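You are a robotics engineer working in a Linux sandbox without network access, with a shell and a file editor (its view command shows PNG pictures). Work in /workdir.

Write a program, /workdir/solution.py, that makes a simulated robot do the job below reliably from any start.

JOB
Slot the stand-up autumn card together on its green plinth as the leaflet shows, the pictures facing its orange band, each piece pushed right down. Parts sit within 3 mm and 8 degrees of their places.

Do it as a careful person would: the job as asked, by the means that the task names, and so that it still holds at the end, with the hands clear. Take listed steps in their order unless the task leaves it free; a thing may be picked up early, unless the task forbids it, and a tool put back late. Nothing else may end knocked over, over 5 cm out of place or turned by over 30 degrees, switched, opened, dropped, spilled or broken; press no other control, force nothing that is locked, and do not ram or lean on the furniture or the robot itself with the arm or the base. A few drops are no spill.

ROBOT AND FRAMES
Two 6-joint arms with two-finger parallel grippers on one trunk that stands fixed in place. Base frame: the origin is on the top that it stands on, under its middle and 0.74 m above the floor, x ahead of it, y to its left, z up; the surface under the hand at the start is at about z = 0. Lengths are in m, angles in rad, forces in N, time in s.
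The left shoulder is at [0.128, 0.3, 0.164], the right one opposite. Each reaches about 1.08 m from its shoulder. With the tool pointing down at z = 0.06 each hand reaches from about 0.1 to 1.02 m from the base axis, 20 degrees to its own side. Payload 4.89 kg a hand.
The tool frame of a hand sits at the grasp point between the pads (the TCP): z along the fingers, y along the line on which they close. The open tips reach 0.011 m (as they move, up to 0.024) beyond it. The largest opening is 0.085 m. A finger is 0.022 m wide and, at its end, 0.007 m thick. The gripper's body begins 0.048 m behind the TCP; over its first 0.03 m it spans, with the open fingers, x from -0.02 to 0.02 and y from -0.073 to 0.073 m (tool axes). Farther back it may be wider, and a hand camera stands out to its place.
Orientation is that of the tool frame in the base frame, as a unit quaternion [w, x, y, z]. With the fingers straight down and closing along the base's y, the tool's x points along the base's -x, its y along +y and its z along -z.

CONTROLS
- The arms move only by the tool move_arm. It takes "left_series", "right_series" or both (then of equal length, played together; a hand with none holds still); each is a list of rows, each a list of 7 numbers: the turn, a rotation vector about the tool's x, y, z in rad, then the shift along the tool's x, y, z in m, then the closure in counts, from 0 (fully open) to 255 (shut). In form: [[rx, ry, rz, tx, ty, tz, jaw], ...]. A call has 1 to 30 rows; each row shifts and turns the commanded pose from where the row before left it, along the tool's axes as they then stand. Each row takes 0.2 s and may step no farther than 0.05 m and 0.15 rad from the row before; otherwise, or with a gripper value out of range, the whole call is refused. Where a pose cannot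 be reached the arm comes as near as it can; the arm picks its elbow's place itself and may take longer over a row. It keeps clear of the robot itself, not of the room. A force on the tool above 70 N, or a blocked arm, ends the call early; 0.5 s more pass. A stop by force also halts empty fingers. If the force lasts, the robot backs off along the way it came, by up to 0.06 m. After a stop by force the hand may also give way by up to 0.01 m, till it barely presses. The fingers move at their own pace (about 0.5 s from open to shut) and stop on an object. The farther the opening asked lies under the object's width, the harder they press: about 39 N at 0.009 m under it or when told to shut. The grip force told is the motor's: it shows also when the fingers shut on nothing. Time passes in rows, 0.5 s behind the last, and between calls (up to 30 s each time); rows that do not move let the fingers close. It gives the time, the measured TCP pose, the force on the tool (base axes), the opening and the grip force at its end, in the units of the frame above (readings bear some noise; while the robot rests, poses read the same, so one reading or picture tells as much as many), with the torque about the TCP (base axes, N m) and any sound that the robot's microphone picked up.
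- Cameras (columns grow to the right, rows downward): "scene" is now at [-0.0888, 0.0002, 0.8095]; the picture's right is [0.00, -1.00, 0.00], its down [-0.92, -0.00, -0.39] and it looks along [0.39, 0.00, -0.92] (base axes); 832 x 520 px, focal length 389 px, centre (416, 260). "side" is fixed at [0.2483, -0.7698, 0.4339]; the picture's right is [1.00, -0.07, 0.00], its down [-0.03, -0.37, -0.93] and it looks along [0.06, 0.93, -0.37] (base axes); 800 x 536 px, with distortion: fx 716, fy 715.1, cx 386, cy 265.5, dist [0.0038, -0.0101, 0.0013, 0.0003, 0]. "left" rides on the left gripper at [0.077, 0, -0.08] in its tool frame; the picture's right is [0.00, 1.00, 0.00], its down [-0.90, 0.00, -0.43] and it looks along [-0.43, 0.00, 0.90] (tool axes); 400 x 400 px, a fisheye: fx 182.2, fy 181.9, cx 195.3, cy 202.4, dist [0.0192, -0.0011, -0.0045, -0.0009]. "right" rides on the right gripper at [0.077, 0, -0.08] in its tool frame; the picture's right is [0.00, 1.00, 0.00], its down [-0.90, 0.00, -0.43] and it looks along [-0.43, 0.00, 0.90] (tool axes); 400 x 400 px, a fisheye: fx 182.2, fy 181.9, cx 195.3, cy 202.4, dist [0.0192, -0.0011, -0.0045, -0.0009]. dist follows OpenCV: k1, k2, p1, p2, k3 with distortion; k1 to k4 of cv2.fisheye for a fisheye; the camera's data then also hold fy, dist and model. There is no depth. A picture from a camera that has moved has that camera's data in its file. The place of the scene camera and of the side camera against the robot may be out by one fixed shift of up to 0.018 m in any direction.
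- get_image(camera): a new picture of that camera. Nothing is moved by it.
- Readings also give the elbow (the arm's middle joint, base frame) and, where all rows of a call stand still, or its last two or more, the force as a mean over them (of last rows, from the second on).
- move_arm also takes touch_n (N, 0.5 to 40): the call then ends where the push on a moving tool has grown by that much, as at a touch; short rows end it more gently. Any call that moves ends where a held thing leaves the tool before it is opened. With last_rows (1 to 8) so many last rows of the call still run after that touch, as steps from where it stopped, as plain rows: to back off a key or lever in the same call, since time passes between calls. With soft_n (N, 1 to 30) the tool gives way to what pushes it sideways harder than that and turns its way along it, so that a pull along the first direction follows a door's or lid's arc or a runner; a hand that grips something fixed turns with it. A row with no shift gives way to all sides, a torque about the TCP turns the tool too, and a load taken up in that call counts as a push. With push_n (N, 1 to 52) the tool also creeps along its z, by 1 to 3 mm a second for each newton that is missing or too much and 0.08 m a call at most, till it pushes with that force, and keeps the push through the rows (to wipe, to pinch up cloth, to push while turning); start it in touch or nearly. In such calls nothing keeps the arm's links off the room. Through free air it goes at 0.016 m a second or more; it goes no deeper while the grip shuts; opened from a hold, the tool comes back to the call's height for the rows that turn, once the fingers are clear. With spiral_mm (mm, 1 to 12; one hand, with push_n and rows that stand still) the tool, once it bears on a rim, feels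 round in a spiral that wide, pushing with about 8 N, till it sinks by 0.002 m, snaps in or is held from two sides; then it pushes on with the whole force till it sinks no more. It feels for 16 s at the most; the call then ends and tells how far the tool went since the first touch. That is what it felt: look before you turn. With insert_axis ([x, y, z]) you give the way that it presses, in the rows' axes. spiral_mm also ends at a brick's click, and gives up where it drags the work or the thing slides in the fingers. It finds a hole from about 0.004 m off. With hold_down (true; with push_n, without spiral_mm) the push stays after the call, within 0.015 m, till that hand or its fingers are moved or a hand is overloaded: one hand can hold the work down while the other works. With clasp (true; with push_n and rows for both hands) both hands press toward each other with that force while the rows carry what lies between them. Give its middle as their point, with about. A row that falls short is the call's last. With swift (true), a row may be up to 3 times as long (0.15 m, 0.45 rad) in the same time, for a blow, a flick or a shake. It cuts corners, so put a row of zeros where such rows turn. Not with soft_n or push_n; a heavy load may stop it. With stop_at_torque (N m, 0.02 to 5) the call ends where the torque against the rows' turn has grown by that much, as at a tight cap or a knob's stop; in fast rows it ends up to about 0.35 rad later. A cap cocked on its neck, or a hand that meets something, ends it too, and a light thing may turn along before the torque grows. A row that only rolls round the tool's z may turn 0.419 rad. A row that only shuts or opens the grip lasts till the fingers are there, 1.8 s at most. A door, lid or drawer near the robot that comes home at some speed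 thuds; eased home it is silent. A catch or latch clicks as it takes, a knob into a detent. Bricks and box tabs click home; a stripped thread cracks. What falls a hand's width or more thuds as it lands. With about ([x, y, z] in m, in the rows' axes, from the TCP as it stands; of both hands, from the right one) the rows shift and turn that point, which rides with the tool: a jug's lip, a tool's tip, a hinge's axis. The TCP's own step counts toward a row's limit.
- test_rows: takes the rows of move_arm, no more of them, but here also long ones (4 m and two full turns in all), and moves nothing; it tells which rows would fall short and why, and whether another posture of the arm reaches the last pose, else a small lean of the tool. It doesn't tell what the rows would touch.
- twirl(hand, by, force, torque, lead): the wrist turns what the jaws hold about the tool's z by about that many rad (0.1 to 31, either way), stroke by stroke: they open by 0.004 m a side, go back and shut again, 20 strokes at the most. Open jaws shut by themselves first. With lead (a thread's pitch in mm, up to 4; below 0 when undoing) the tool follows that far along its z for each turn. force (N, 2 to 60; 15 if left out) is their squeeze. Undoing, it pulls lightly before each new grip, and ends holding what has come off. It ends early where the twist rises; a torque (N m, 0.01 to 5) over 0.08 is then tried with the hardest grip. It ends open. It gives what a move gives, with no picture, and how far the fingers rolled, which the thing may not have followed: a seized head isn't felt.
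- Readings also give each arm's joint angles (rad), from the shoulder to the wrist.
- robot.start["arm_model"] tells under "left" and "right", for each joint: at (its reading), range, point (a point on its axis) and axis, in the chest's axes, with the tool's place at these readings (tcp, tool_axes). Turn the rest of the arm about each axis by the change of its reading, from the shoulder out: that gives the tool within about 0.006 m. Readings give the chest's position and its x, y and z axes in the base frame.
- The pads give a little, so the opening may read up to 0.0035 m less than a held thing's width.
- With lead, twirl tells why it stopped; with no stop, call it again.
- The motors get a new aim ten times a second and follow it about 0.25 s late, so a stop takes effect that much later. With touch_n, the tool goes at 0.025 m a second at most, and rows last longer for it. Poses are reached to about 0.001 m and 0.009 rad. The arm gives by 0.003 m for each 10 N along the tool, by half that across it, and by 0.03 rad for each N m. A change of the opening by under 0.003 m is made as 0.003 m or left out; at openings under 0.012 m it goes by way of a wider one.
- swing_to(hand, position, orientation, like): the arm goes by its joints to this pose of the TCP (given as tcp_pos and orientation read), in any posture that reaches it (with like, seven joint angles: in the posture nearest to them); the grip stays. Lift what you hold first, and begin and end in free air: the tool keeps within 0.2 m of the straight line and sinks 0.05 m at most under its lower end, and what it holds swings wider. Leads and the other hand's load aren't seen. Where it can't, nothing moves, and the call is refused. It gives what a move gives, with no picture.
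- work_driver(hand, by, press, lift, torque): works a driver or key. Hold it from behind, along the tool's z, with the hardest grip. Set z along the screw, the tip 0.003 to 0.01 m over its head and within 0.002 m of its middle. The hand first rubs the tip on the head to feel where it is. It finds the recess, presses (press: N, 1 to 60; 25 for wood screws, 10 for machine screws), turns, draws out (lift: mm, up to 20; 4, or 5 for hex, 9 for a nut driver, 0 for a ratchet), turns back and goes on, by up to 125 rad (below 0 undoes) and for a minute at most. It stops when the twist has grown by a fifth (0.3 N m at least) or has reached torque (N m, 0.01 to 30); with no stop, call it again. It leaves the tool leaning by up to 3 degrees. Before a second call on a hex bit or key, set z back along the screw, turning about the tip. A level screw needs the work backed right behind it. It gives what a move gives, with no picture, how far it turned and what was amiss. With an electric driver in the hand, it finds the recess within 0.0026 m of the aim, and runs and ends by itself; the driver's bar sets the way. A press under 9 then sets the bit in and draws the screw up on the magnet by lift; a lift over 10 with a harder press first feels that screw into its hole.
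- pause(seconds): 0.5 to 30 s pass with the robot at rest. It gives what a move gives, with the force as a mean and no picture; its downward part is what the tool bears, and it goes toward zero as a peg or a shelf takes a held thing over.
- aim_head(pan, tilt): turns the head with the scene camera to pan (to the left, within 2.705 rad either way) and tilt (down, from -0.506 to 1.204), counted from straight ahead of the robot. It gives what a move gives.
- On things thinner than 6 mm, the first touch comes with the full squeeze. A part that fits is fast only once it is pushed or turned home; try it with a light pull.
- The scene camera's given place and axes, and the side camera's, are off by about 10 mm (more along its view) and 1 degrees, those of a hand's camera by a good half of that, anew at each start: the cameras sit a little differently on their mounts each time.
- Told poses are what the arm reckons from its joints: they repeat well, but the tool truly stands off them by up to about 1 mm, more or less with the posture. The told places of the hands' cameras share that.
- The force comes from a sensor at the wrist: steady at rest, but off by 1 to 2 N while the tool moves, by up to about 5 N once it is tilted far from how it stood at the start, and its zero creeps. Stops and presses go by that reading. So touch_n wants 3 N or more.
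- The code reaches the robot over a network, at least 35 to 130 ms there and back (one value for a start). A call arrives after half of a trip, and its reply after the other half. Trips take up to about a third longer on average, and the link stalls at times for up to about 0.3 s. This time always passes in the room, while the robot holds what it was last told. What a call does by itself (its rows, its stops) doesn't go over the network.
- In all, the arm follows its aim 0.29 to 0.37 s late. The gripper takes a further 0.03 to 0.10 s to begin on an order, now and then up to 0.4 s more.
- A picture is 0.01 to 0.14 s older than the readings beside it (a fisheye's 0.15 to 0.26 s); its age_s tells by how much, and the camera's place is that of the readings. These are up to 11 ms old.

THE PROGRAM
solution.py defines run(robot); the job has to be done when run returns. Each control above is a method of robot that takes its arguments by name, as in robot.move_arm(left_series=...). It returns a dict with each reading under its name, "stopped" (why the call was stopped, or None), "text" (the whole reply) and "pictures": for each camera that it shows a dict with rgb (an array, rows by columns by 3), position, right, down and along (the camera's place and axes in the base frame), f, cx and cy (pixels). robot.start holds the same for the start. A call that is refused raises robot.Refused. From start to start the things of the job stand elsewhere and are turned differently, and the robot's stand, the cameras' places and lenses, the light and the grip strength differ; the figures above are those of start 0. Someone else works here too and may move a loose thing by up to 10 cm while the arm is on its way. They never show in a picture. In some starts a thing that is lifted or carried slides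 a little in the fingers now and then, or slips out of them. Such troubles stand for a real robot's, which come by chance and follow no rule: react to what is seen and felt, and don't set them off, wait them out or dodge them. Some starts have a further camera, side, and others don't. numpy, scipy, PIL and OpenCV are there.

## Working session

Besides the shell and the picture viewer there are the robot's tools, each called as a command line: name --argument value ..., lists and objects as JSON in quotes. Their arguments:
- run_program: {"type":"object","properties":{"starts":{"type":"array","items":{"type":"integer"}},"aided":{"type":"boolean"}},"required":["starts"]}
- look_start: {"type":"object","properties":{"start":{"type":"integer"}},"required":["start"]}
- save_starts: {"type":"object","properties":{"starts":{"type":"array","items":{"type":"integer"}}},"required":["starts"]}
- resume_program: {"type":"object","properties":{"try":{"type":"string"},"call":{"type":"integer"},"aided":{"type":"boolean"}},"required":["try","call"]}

Start 0 reads:
clock: 0.0
left_tcp_pos: [0.5498, 0.5439, 0.2403]
left_orientation: [0.002, 0.0, 1.0, 0.0]
left_contact_force: [0.0, 0.0, 0.0]
left_wrist_torque: [0.0, 0.0, 0.0]
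left_grip_width: 0.0851
left_gripper_force: 0.0
left_joint angles: [-0.517, 0.021, 0.0, 1.826, 1.85, 1.569, -0.517]
left_elbow: [0.0708, 0.4179, 0.5889]
right_tcp_pos: [0.5574, -0.0658, 0.3355]
right_orientation: [0.0, 0.0, 1.0, 0.001]
right_contact_force: [0.0, 0.0, 0.0]
right_wrist_torque: [0.0, 0.0, 0.0]
right_grip_width: 0.0851
right_gripper_force: 0.0
right_joint angles: [0.398, 0.246, 0.0, 1.321, 1.567, 1.569, 0.398]
right_elbow: [0.1532, -0.373, 0.5759]
chest position: [-0.0, 0.0002, 0.164]
chest axes: [[1.0, 0.0, 0.0], [0.0, 1.0, 0.0], [0.0, 0.0, 1.0]]
head pan, tilt: [0.003, 1.168]
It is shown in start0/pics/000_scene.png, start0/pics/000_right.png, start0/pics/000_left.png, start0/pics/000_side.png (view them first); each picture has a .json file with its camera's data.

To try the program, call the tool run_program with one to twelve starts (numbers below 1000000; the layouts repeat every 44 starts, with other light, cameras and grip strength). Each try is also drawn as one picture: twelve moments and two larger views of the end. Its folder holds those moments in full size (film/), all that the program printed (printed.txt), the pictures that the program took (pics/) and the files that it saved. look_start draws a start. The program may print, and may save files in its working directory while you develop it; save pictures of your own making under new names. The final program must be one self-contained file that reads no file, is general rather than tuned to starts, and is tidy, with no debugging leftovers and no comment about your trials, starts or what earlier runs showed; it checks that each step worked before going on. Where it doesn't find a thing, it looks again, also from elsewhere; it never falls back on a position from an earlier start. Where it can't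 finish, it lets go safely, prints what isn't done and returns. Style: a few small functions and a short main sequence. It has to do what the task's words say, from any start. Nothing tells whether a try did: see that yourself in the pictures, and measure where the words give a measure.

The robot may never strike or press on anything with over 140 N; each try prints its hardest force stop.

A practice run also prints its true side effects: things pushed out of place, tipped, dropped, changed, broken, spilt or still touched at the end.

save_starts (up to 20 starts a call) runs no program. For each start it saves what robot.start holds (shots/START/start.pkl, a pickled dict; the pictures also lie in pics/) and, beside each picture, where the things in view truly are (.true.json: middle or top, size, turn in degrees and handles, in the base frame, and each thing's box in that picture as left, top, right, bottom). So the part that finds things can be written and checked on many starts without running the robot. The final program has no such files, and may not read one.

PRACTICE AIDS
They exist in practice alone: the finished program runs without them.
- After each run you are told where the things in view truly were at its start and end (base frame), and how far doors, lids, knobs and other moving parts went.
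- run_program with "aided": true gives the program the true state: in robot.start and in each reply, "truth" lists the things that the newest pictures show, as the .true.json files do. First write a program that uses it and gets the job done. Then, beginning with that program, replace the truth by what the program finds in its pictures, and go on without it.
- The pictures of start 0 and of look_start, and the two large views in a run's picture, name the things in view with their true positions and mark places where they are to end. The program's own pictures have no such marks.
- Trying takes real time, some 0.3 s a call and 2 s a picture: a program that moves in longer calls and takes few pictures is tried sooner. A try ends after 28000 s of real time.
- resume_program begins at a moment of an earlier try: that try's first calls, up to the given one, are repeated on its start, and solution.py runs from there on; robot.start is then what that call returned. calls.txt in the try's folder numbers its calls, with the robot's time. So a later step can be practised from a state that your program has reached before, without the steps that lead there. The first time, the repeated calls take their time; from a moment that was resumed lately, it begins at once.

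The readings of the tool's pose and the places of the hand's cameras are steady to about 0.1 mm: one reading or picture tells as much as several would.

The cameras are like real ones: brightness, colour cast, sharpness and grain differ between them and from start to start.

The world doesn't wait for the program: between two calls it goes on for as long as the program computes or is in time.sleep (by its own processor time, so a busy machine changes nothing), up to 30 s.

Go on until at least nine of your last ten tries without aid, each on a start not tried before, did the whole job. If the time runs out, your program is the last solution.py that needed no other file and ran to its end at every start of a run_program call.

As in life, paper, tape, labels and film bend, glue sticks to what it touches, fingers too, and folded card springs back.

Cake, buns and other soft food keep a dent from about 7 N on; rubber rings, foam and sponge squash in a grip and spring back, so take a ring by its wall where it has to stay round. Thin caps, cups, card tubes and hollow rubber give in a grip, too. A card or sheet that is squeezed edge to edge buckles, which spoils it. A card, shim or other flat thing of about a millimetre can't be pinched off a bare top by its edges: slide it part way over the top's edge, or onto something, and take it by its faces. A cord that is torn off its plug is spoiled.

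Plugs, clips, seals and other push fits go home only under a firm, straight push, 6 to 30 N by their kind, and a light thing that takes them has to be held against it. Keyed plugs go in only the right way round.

```bash
cd /workdir && ls -laR . | head -50 && cat start0/pics/*.json | head -150
```

```text
.:
total 16
drwxr-xr-x  4 agent agent 4096 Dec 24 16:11 .
drwxr-xr-x 22 root  root  4096 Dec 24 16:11 ..
drwxr-xr-x  2 agent agent 4096 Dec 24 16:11 pics
drwxr-xr-x  3 agent agent 4096 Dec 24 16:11 start0

./pics:
total 8
drwxr-xr-x 2 agent agent 4096 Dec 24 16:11 .
drwxr-xr-x 4 agent agent 4096 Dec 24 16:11 ..

./start0:
total 12
drwxr-xr-x 3 agent agent 4096 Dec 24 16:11 .
drwxr-xr-x 4 agent agent 4096 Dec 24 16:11 ..
drwxr-xr-x 2 agent agent 4096 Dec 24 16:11 pics

./start0/pics:
total 1708
drwxr-xr-x 2 agent agent   4096 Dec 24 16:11 .
drwxr-xr-x 3 agent agent   4096 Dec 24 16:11 ..
-rw-r--r-- 1 agent agent    269 Jan  1  1970 000_left.json
-rw-r--r-- 1 agent agent 211279 Jan  1  1970 000_left.png
-rw-r--r-- 1 agent agent    271 Jan  1  1970 000_right.json
-rw-r--r-- 1 agent agent 222790 Jan  1  1970 000_right.png
-rw-r--r-- 1 agent agent    196 Jan  1  1970 000_scene.json
-rw-r--r-- 1 agent agent 701207 Jan  1  1970 000_scene.png
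-rw-r--r-- 1 agent agent    276 Jan  1  1970 000_side.json
-rw-r--r-- 1 agent agent 580427 Jan  1  1970 000_side.png
{"position": [0.4728, 0.5439, 0.3205], "right": [-0.0004, 1.0, -0.0], "down": [0.901, 0.0004, 0.4339], "along": [0.4339, 0.0003, -0.901], "f": 182.2, "cx": 195.3, "cy": 202.4, "fy": 181.9, "dist": [0.0192, -0.0011, -0.0045, -0.0009], "model": "fisheye", "age_s": 0.183}{"position": [0.4798, -0.066, 0.4148], "right": [0.001, 1.0, 0.001], "down": [0.9026, -0.0013, 0.4304], "along": [0.4304, 0.0005, -0.9026], "f": 182.2, "cx": 195.3, "cy": 202.4, "fy": 181.9, "dist": [0.0192, -0.0011, -0.0045, -0.0009], "model": "fisheye", "age_s": 0.174}{"position": [-0.0888, 0.0002, 0.8095], "right": [0.0032, -1.0, 0.0], "down": [-0.9201, -0.0029, -0.3918], "along": [0.3917, 0.0012, -0.9201], "f": 389.0, "cx": 416.0, "cy": 260.0, "age_s": 0.112}{"position": [0.2483, -0.7698, 0.4339], "right": [0.9978, -0.0669, 0.0], "down": [-0.025, -0.3731, -0.9275], "along": [0.0621, 0.9254, -0.3739], "f": 716.0, "cx": 386.0, "cy": 265.5, "fy": 715.1, "dist": [0.0038, -0.0101, 0.0013, 0.0003, 0], "model": "radial", "age_s": 0.106}
```

View /workdir/start0/pics/000_scene.png

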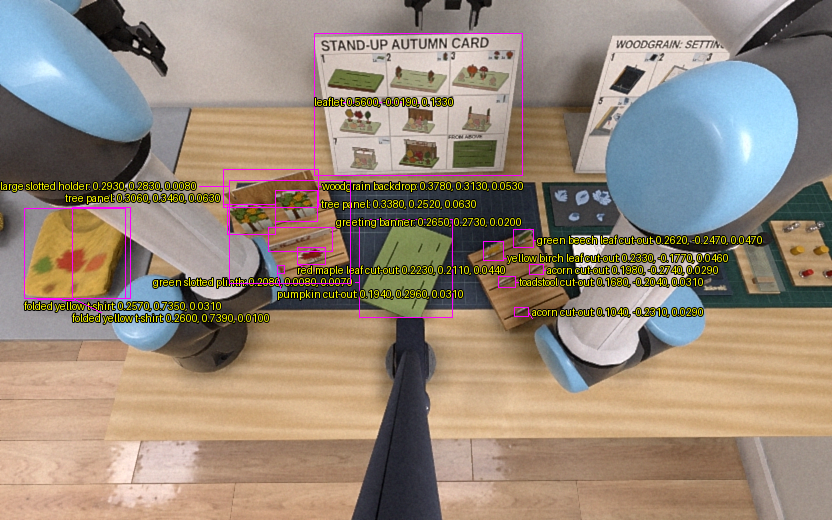

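View /workdir/start0/pics/000_right.png

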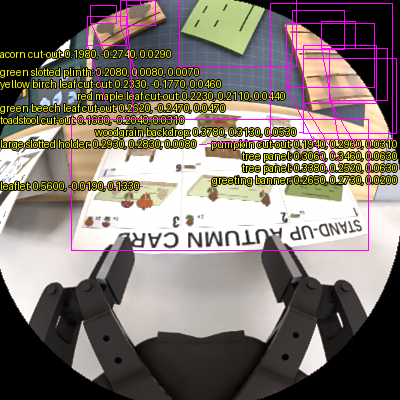

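View /workdir/start0/pics/000_left.png

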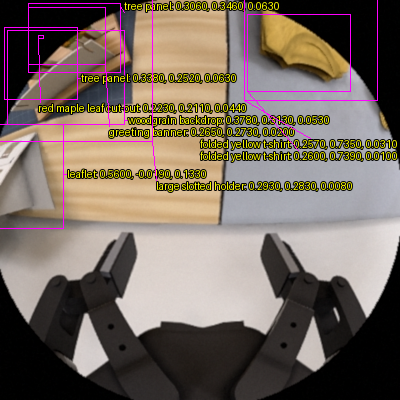

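View /workdir/start0/pics/000_side.png

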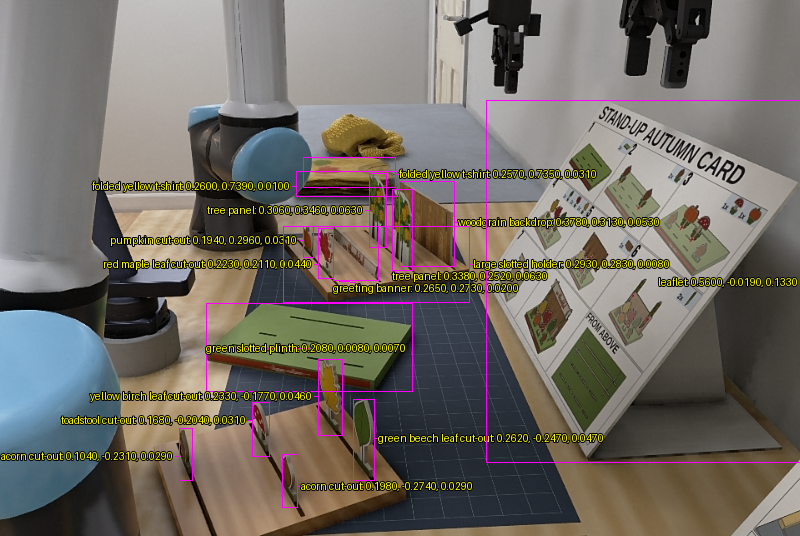

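save_starts --starts '[0,1,2,3,4,5,6,7,8,9,10,11,12,13,14,15,16,17,18,19]'

```text
shots/0: start.pkl, pics/000_scene.true.json, pics/000_right.true.json, pics/000_left.true.json, pics/000_side.true.json
shots/1: start.pkl, pics/000_scene.true.json, pics/000_right.true.json, pics/000_left.true.json, pics/000_side.true.json
shots/2: start.pkl, pics/000_scene.true.json, pics/000_right.true.json, pics/000_left.true.json, pics/000_side.true.json
shots/3: start.pkl, pics/000_scene.true.json, pics/000_right.true.json, pics/000_left.true.json, pics/000_side.true.json
shots/4: start.pkl, pics/000_scene.true.json, pics/000_right.true.json, pics/000_left.true.json, pics/000_side.true.json
shots/5: start.pkl, pics/000_scene.true.json, pics/000_right.true.json, pics/000_left.true.json, pics/000_side.true.json
shots/6: start.pkl, pics/000_scene.true.json, pics/000_right.true.json, pics/000_left.true.json, pics/000_side.true.json
shots/7: start.pkl, pics/000_scene.true.json, pics/000_right.true.json, pics/000_left.true.json, pics/000_side.true.json
shots/8: start.pkl, pics/000_scene.true.json, pics/000_right.true.json, pics/000_left.true.json, pics/000_side.true.json
shots/9: start.pkl, pics/000_scene.true.json, pics/000_right.true.json, pics/000_left.true.json, pics/000_side.true.json
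shots/10: start.pkl, pics/000_scene.true.json, pics/000_right.true.json, pics/000_left.true.json, pics/000_side.true.json
shots/11: start.pkl, pics/000_scene.true.json, pics/000_right.true.json, pics/000_left.true.json, pics/000_side.true.json
shots/12: start.pkl, pics/000_scene.true.json, pics/000_right.true.json, pics/000_left.true.json, pics/000_side.true.json
shots/13: start.pkl, pics/000_scene.true.json, pics/000_right.true.json, pics/000_left.true.json, pics/000_side.true.json
shots/14: start.pkl, pics/000_scene.true.json, pics/000_right.true.json, pics/000_left.true.json, pics/000_side.true.json
shots/15: start.pkl, pics/000_scene.true.json, pics/000_right.true.json, pics/000_left.true.json, pics/000_side.true.json
shots/16: start.pkl, pics/000_scene.true.json, pics/000_right.true.json, pics/000_left.true.json, pics/000_side.true.json
shots/17: start.pkl, pics/000_scene.true.json, pics/000_right.true.json, pics/000_left.true.json, pics/000_side.true.json
shots/18: start.pkl, pics/000_scene.true.json, pics/000_right.true.json, pics/000_left.true.json, pics/000_side.true.json
shots/19: start.pkl, pics/000_scene.true.json, pics/000_right.true.json, pics/000_left.true.json, pics/000_side.true.json
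```

```bash
cd /workdir && nproc && free -g && python3 -c "import numpy, scipy, cv2, PIL, sys; print(sys.version, numpy.__version__, scipy.__version__, cv2.__version__, PIL.__version__)"; pip list 2>/dev/null
```

```text
2
               total        used        free      shared  buff/cache   available
Mem:               3           0           3           0           0           3
Swap:              0           0           0
3.13.15 (main, Aug  5 2026, 12:25:43) [GCC 15.3.0] 2.3.5 1.16.1 4.12.0 12.3.0
```

```bash
cd /workdir && ls shots/0 shots/0/pics && cat shots/0/pics/000_scene.true.json && python3 -c "
import pickle
d=pickle.load(open('shots/0/start.pkl','rb'))
for k,v in d.items():
    if k=='pictures':
        for c,p in v.items(): print(c,{a:(b if a!='rgb' else b.shape) for a,b in p.items()})
    else: print(k,':',v)
"
```

```text
shots/0:
pics
start.pkl

shots/0/pics:
000_left.json
000_left.png
000_left.true.json
000_right.json
000_right.png
000_right.true.json
000_scene.json
000_scene.png
000_scene.true.json
000_side.json
000_side.png
000_side.true.json
{"time_s": 0.0, "things": [{"name": "green slotted plinth", "centre": [0.208, 0.008, 0.007], "size": [0.21, 0.14, 0.014], "yaw": -22.0, "tilt": 0, "foot_top_z": [0.0, 0.014], "box": [359, 219, 452, 317]}, {"name": "yellow birch leaf cut-out", "centre": [0.233, -0.177, 0.046], "size": [0.05, 0.003, 0.082], "yaw": -67.0, "tilt": 0, "foot_top_z": [0.005, 0.087], "box": [483, 241, 503, 260]}, {"name": "red maple leaf cut-out", "centre": [0.223, 0.211, 0.044], "size": [0.057, 0.003, 0.077], "yaw": -71.0, "tilt": 0, "foot_top_z": [0.005, 0.082], "box": [297, 247, 325, 264]}, {"name": "green beech leaf cut-out", "centre": [0.262, -0.247, 0.047], "size": [0.035, 0.003, 0.084], "yaw": -67.0, "tilt": 0, "foot_top_z":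 [0.005, 0.089], "box": [513, 229, 533, 247]}, {"name": "acorn cut-out", "centre": [0.104, -0.231, 0.029], "size": [0.028, 0.003, 0.048], "yaw": -67.0, "tilt": 0, "foot_top_z": [0.005, 0.053], "box": [514, 307, 528, 316]}, {"name": "acorn cut-out", "centre": [0.198, -0.274, 0.029], "size": [0.028, 0.003, 0.048], "yaw": -67.0, "tilt": 0, "foot_top_z": [0.005, 0.053], "box": [529, 264, 543, 274]}, {"name": "pumpkin cut-out", "centre": [0.194, 0.296, 0.031], "size": [0.046, 0.003, 0.053], "yaw": -71.0, "tilt": 0, "foot_top_z": [0.005, 0.058], "box": [277, 265, 284, 273]}, {"name": "toadstool cut-out", "centre": [0.168, -0.204, 0.031], "size": [0.039, 0.003, 0.052], "yaw": -67.0, "tilt": 0, "foot_top_z": [0.005, 0.057], "box": [498, 276, 515, 287]}, {"name": "woodgrain backdrop", "centre": [0.378, 0.313, 0.053], "size": [0.19, 0.003, 0.095], "yaw": -71.0, "tilt": 0, "foot_top_z": [0.005, 0.1], "box": [223, 169, 318, 207]}, {"name": "tree panel", "centre": [0.306, 0.346, 0.063], "size": [0.061, 0.003, 0.116], "yaw": -71.0, "tilt": 2, "foot_top_z": [0.005, 0.121], "box": [227, 204, 275, 234]}, {"name": "tree panel", "centre": [0.338, 0.252, 0.063], "size": [0.061, 0.003, 0.116], "yaw": -71.0, "tilt": 2, "foot_top_z": [0.005, 0.121], "box": [275, 190, 317, 221]}, {"name": "greeting banner", "centre": [0.265, 0.273, 0.02], "size": [0.196, 0.003, 0.03], "yaw": -71.0, "tilt": 0, "foot_top_z": [0.005, 0.035], "box": [268, 227, 332, 251]}, {"name": "leaflet", "centre": [0.56, -0.019, 0.133], "size": [0.42, 0.193, 0.265], "yaw": -88.0, "tilt": 0, "foot_top_z": [0.0, 0.265], "box": [314, 33, 522, 175]}, {"name": "folded yellow t-shirt", "centre": [0.257, 0.735, 0.031], "size": [0.189, 0.229, 0.021], "yaw": -89.0, "tilt": 0, "foot_top_z": [0.018, 0.043], "box": [24, 208, 125, 298]}, {"name":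 "folded yellow t-shirt", "centre": [0.26, 0.739, 0.01], "size": [0.189, 0.229, 0.021], "yaw": -91.0, "tilt": 0, "foot_top_z": [-0.002, 0.022], "box": [72, 207, 130, 298]}, {"name": "large slotted holder", "centre": [0.293, 0.283, 0.008], "size": [0.23, 0.224, 0.015], "yaw": -71.0, "tilt": 0, "foot_top_z": [0.0, 0.015], "box": [229, 180, 350, 283]}]}stopped : None
text : clock: 0.0
left_tcp_pos: [0.5498, 0.5439, 0.2403]
left_orientation: [0.002, 0.0, 1.0, 0.0]
left_contact_force: [0.0, 0.0, 0.0]
left_wrist_torque: [0.0, 0.0, 0.0]
left_grip_width: 0.0851
left_gripper_force: 0.0
left_joint angles: [-0.517, 0.021, 0.0, 1.826, 1.85, 1.569, -0.517]
left_elbow: [0.0708, 0.4179, 0.5889]
right_tcp_pos: [0.5574, -0.0658, 0.3355]
right_orientation: [0.0, 0.0, 1.0, 0.001]
right_contact_force: [0.0, 0.0, 0.0]
right_wrist_torque: [0.0, 0.0, 0.0]
right_grip_width: 0.0851
right_gripper_force: 0.0
right_joint angles: [0.398, 0.246, 0.0, 1.321, 1.567, 1.569, 0.398]
right_elbow: [0.1532, -0.373, 0.5759]
chest position: [-0.0, 0.0002, 0.164]
chest axes: [[1.0, 0.0, 0.0], [0.0, 1.0, 0.0], [0.0, 0.0, 1.0]]
head pan, tilt: [0.003, 1.168]
clock : 0.0
left_tcp_pos : [0.5498, 0.5439, 0.2403]
left_orientation : [0.002, 0.0, 1.0, 0.0]
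left_contact_force : [0.0, 0.0, 0.0]
left_wrist_torque : [0.0, 0.0, 0.0]
left_grip_width : 0.0851
left_gripper_force : 0.0
left_joint angles : [-0.517, 0.021, 0.0, 1.826, 1.85, 1.569, -0.517]
left_elbow : [0.0708, 0.4179, 0.5889]
right_tcp_pos : [0.5574, -0.0658, 0.3355]
right_orientation : [0.0, 0.0, 1.0, 0.001]
right_contact_force : [0.0, 0.0, 0.0]
right_wrist_torque : [0.0, 0.0, 0.0]
right_grip_width : 0.0851
right_gripper_force : 0.0
right_joint angles : [0.398, 0.246, 0.0, 1.321, 1.567, 1.569, 0.398]
right_elbow : [0.1532, -0.373, 0.5759]
chest position : [-0.0, 0.0002, 0.164]
chest axes : [[1.0, 0.0, 0.0], [0.0, 1.0, 0.0], [0.0, 0.0, 1.0]]
head pan, tilt : [0.003, 1.168]
scene {'position': array([-8.880e-02,  2.000e-04,  8.095e-01]), 'right': array([ 0.0032, -1.    ,  0.    ]), 'down': array([-0.9201, -0.0029, -0.3918]), 'along': array([ 0.3917,  0.0012, -0.9201]), 'f': 389.0, 'cx': 416.0, 'cy': 260.0, 'age_s': 0.112, 'rgb': (520, 832, 3)}
right {'position': array([ 0.4798, -0.066 ,  0.4148]), 'right': array([0.001, 1.   , 0.001]), 'down': array([ 0.9026, -0.0013,  0.4304]), 'along': array([ 4.304e-01,  5.000e-04, -9.026e-01]), 'f': 182.2, 'cx': 195.3, 'cy': 202.4, 'fy': 181.9, 'dist': array([ 0.0192, -0.0011, -0.0045, -0.0009]), 'model': 'fisheye', 'age_s': 0.174, 'rgb': (400, 400, 3)}
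left {'position': array([0.4728, 0.5439, 0.3205]), 'right': array([-4.e-04,  1.e+00, -0.e+00]), 'down': array([9.010e-01, 4.000e-04, 4.339e-01]), 'along': array([ 4.339e-01,  3.000e-04, -9.010e-01]), 'f': 182.2, 'cx': 195.3, 'cy': 202.4, 'fy': 181.9, 'dist': array([ 0.0192, -0.0011, -0.0045, -0.0009]), 'model': 'fisheye', 'age_s': 0.183, 'rgb': (400, 400, 3)}
side {'position': array([ 0.2483, -0.7698,  0.4339]), 'right': array([ 0.9978, -0.0669,  0.    ]), 'down': array([-0.025 , -0.3731, -0.9275]), 'along': array([ 0.0621,  0.9254, -0.3739]), 'f': 716.0, 'cx': 386.0, 'cy': 265.5, 'fy': 715.1, 'dist': array([ 0.0038, -0.0101,  0.0013,  0.0003,  0.    ]), 'model': 'radial', 'age_s': 0.106, 'rgb': (536, 800, 3)}
arm_model : {'left': {'at': [-0.51679, 0.02164, 0.0, 1.82509, 1.8497, 1.56957, -0.51609], 'range': [[-2.96706, 2.96706], [-1.65806, 1.95477], [0.0, 0.0], [0.03491, 2.86234], [-1.15192, 4.76475], [-2.96706, 2.96706], [-3.05433, 3.05433]], 'point': [[0.06, 0.42, 0.0], [0.1282, 0.3, 0.0], [0.1282, 0.3, 0.0], [0.0715, 0.4185, 0.4249], [0.3994, 0.6048, 0.3181], [0.4621, 0.4944, 0.3181], [0.5494, 0.5439, 0.2184]], 'axis': [[0.0, 0.0, -1.0], [-0.4941, 0.8694, 0.0], [0.0, 0.0, 0.0], [-0.4941, 0.8694, 0.0], [0.4941, -0.8694, 0.0], [0.8694, 0.4941, 0.0029], [-0.0032, -0.0003, 1.0]], 'slides': [False, False, False, False, False, False, False], 'tcp': [0.5498, 0.5439, 0.0764], 'tool_axes': [[-1.0, -0.0008, -0.0032], [-0.0008, 1.0, 0.0003], [0.0032, 0.0003, -1.0]]}, 'right': {'at': [0.39706, 0.24644, 0.0, 1.32069, 1.56678, 1.56957, 0.39759], 'range': [[-2.96706, 2.96706], [-1.65806, 1.95477], [0.0, 0.0], [0.03491, 2.86234], [-1.15192, 4.76475], [-2.96706, 2.96706], [-3.05433, 3.05433]], 'point': [[0.06, -0.42, 0.0], [0.0066, -0.2927, 0.0], [0.0066, -0.2927, 0.0], [0.1529, -0.3734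, 0.4122], [0.5144, -0.2218, 0.4136], [0.4653, -0.1047, 0.4136], [0.5575, -0.066, 0.3136]], 'axis': [[0.0, 0.0, 1.0], [-0.3867, 0.9222, 0.0], [0.0, 0.0, 0.0], [-0.3867, 0.9222, 0.0], [0.3867, -0.9222, 0.0], [-0.9222, -0.3867, 0.0004], [-0.0008, 0.0009, -1.0]], 'slides': [False, False, False, False, False, False, False], 'tcp': [0.5574, -0.0658, 0.1715], 'tool_axes': [[-1.0, 0.0006, 0.0008], [0.0006, 1.0, 0.0009], [-0.0008, 0.0009, -1.0]]}}
```

save_starts --starts '[20,21,22,23,24,25,26,27,28,29,30,31,32,33,34,35,36,37,38,39]'

```text
shots/20: start.pkl, pics/000_scene.true.json, pics/000_right.true.json, pics/000_left.true.json, pics/000_side.true.json
shots/21: start.pkl, pics/000_scene.true.json, pics/000_right.true.json, pics/000_left.true.json, pics/000_side.true.json
shots/22: start.pkl, pics/000_scene.true.json, pics/000_right.true.json, pics/000_left.true.json, pics/000_side.true.json
shots/23: start.pkl, pics/000_scene.true.json, pics/000_right.true.json, pics/000_left.true.json, pics/000_side.true.json
shots/24: start.pkl, pics/000_scene.true.json, pics/000_right.true.json, pics/000_left.true.json, pics/000_side.true.json
shots/25: start.pkl, pics/000_scene.true.json, pics/000_right.true.json, pics/000_left.true.json, pics/000_side.true.json
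shots/26: start.pkl, pics/000_scene.true.json, pics/000_right.true.json, pics/000_left.true.json, pics/000_side.true.json
shots/27: start.pkl, pics/000_scene.true.json, pics/000_right.true.json, pics/000_left.true.json, pics/000_side.true.json
shots/28: start.pkl, pics/000_scene.true.json, pics/000_right.true.json, pics/000_left.true.json, pics/000_side.true.json
shots/29: start.pkl, pics/000_scene.true.json, pics/000_right.true.json, pics/000_left.true.json, pics/000_side.true.json
shots/30: start.pkl, pics/000_scene.true.json, pics/000_right.true.json, pics/000_left.true.json, pics/000_side.true.json
shots/31: start.pkl, pics/000_scene.true.json, pics/000_right.true.json, pics/000_left.true.json, pics/000_side.true.json
shots/32: start.pkl, pics/000_scene.true.json, pics/000_right.true.json, pics/000_left.true.json, pics/000_side.true.json
shots/33: start.pkl, pics/000_scene.true.json, pics/000_right.true.json, pics/000_left.true.json, pics/000_side.true.json
shots/34: start.pkl, pics/000_scene.true.json, pics/000_right.true.json, pics/000_left.true.json, pics/000_side.true.json
shots/35: start.pkl, pics/000_scene.true.json, pics/000_right.true.json, pics/000_left.true.json, pics/000_side.true.json
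shots/36: start.pkl, pics/000_scene.true.json, pics/000_right.true.json, pics/000_left.true.json, pics/000_side.true.json
shots/37: start.pkl, pics/000_scene.true.json, pics/000_right.true.json, pics/000_left.true.json, pics/000_side.true.json
shots/38: start.pkl, pics/000_scene.true.json, pics/000_right.true.json, pics/000_left.true.json, pics/000_side.true.json
shots/39: start.pkl, pics/000_scene.true.json, pics/000_right.true.json, pics/000_left.true.json, pics/000_side.true.json
```

save_starts --starts '[40,41,42,43,44,45,46,47]'

```text
shots/40: start.pkl, pics/000_scene.true.json, pics/000_right.true.json, pics/000_left.true.json, pics/000_side.true.json
shots/41: start.pkl, pics/000_scene.true.json, pics/000_right.true.json, pics/000_left.true.json, pics/000_side.true.json
shots/42: start.pkl, pics/000_scene.true.json, pics/000_right.true.json, pics/000_left.true.json, pics/000_side.true.json
shots/43: start.pkl, pics/000_scene.true.json, pics/000_right.true.json, pics/000_left.true.json, pics/000_side.true.json
shots/44: start.pkl, pics/000_scene.true.json, pics/000_right.true.json, pics/000_left.true.json, pics/000_side.true.json
shots/45: start.pkl, pics/000_scene.true.json, pics/000_right.true.json, pics/000_left.true.json, pics/000_side.true.json
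shots/46: start.pkl, pics/000_scene.true.json, pics/000_right.true.json, pics/000_left.true.json, pics/000_side.true.json
shots/47: start.pkl, pics/000_scene.true.json, pics/000_right.true.json, pics/000_left.true.json, pics/000_side.true.json
```

```bash
cd /workdir && python3 -c "
import json,glob,pickle
for s in range(48):
    th={}
    for f in glob.glob(f'shots/{s}/pics/*.true.json'):
        for t in json.load(open(f))['things']:
            th[(t['name'],tuple(t['centre']))]=t
    d=pickle.load(open(f'shots/{s}/start.pkl','rb'))
    print(s, list(d['pictures']), d['left_tcp_pos'], d['right_tcp_pos'], d['chest position'], d['head pan, tilt'])
    if s<5:
      for k in sorted(th): t=th[k]; print('   ',t['name'],t['centre'],t['size'],t['yaw'],t['tilt'])
"
```

```text
0 ['scene', 'right', 'left', 'side'] [0.5498, 0.5439, 0.2403] [0.5574, -0.0658, 0.3355] [-0.0, 0.0002, 0.164] [0.003, 1.168]
    acorn cut-out [0.104, -0.231, 0.029] [0.028, 0.003, 0.048] -67.0 0
    acorn cut-out [0.198, -0.274, 0.029] [0.028, 0.003, 0.048] -67.0 0
    folded yellow t-shirt [0.257, 0.735, 0.031] [0.189, 0.229, 0.021] -89.0 0
    folded yellow t-shirt [0.26, 0.739, 0.01] [0.189, 0.229, 0.021] -91.0 0
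    green beech leaf cut-out [0.262, -0.247, 0.047] [0.035, 0.003, 0.084] -67.0 0
    green slotted plinth [0.208, 0.008, 0.007] [0.21, 0.14, 0.014] -22.0 0
    greeting banner [0.265, 0.273, 0.02] [0.196, 0.003, 0.03] -71.0 0
    large slotted holder [0.293, 0.283, 0.008] [0.23, 0.224, 0.015] -71.0 0
    leaflet [0.56, -0.019, 0.133] [0.42, 0.193, 0.265] -88.0 0
    pumpkin cut-out [0.194, 0.296, 0.031] [0.046, 0.003, 0.053] -71.0 0
    red maple leaf cut-out [0.223, 0.211, 0.044] [0.057, 0.003, 0.077] -71.0 0
    toadstool cut-out [0.168, -0.204, 0.031] [0.039, 0.003, 0.052] -67.0 0
    tree panel [0.306, 0.346, 0.063] [0.061, 0.003, 0.116] -71.0 2
    tree panel [0.338, 0.252, 0.063] [0.061, 0.003, 0.116] -71.0 2
    woodgrain backdrop [0.378, 0.313, 0.053] [0.19, 0.003, 0.095] -71.0 0
    yellow birch leaf cut-out [0.233, -0.177, 0.046] [0.05, 0.003, 0.082] -67.0 0Traceback (most recent call last):
  File "<string>", line 9, in <module>
    print(s, list(d['pictures']), d['left_tcp_pos'], d['right_tcp_pos'], d['chest position'], d['head pan, tilt'])
                                                                                              ~^^^^^^^^^^^^^^^^^^
KeyError: 'head pan, tilt'
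```

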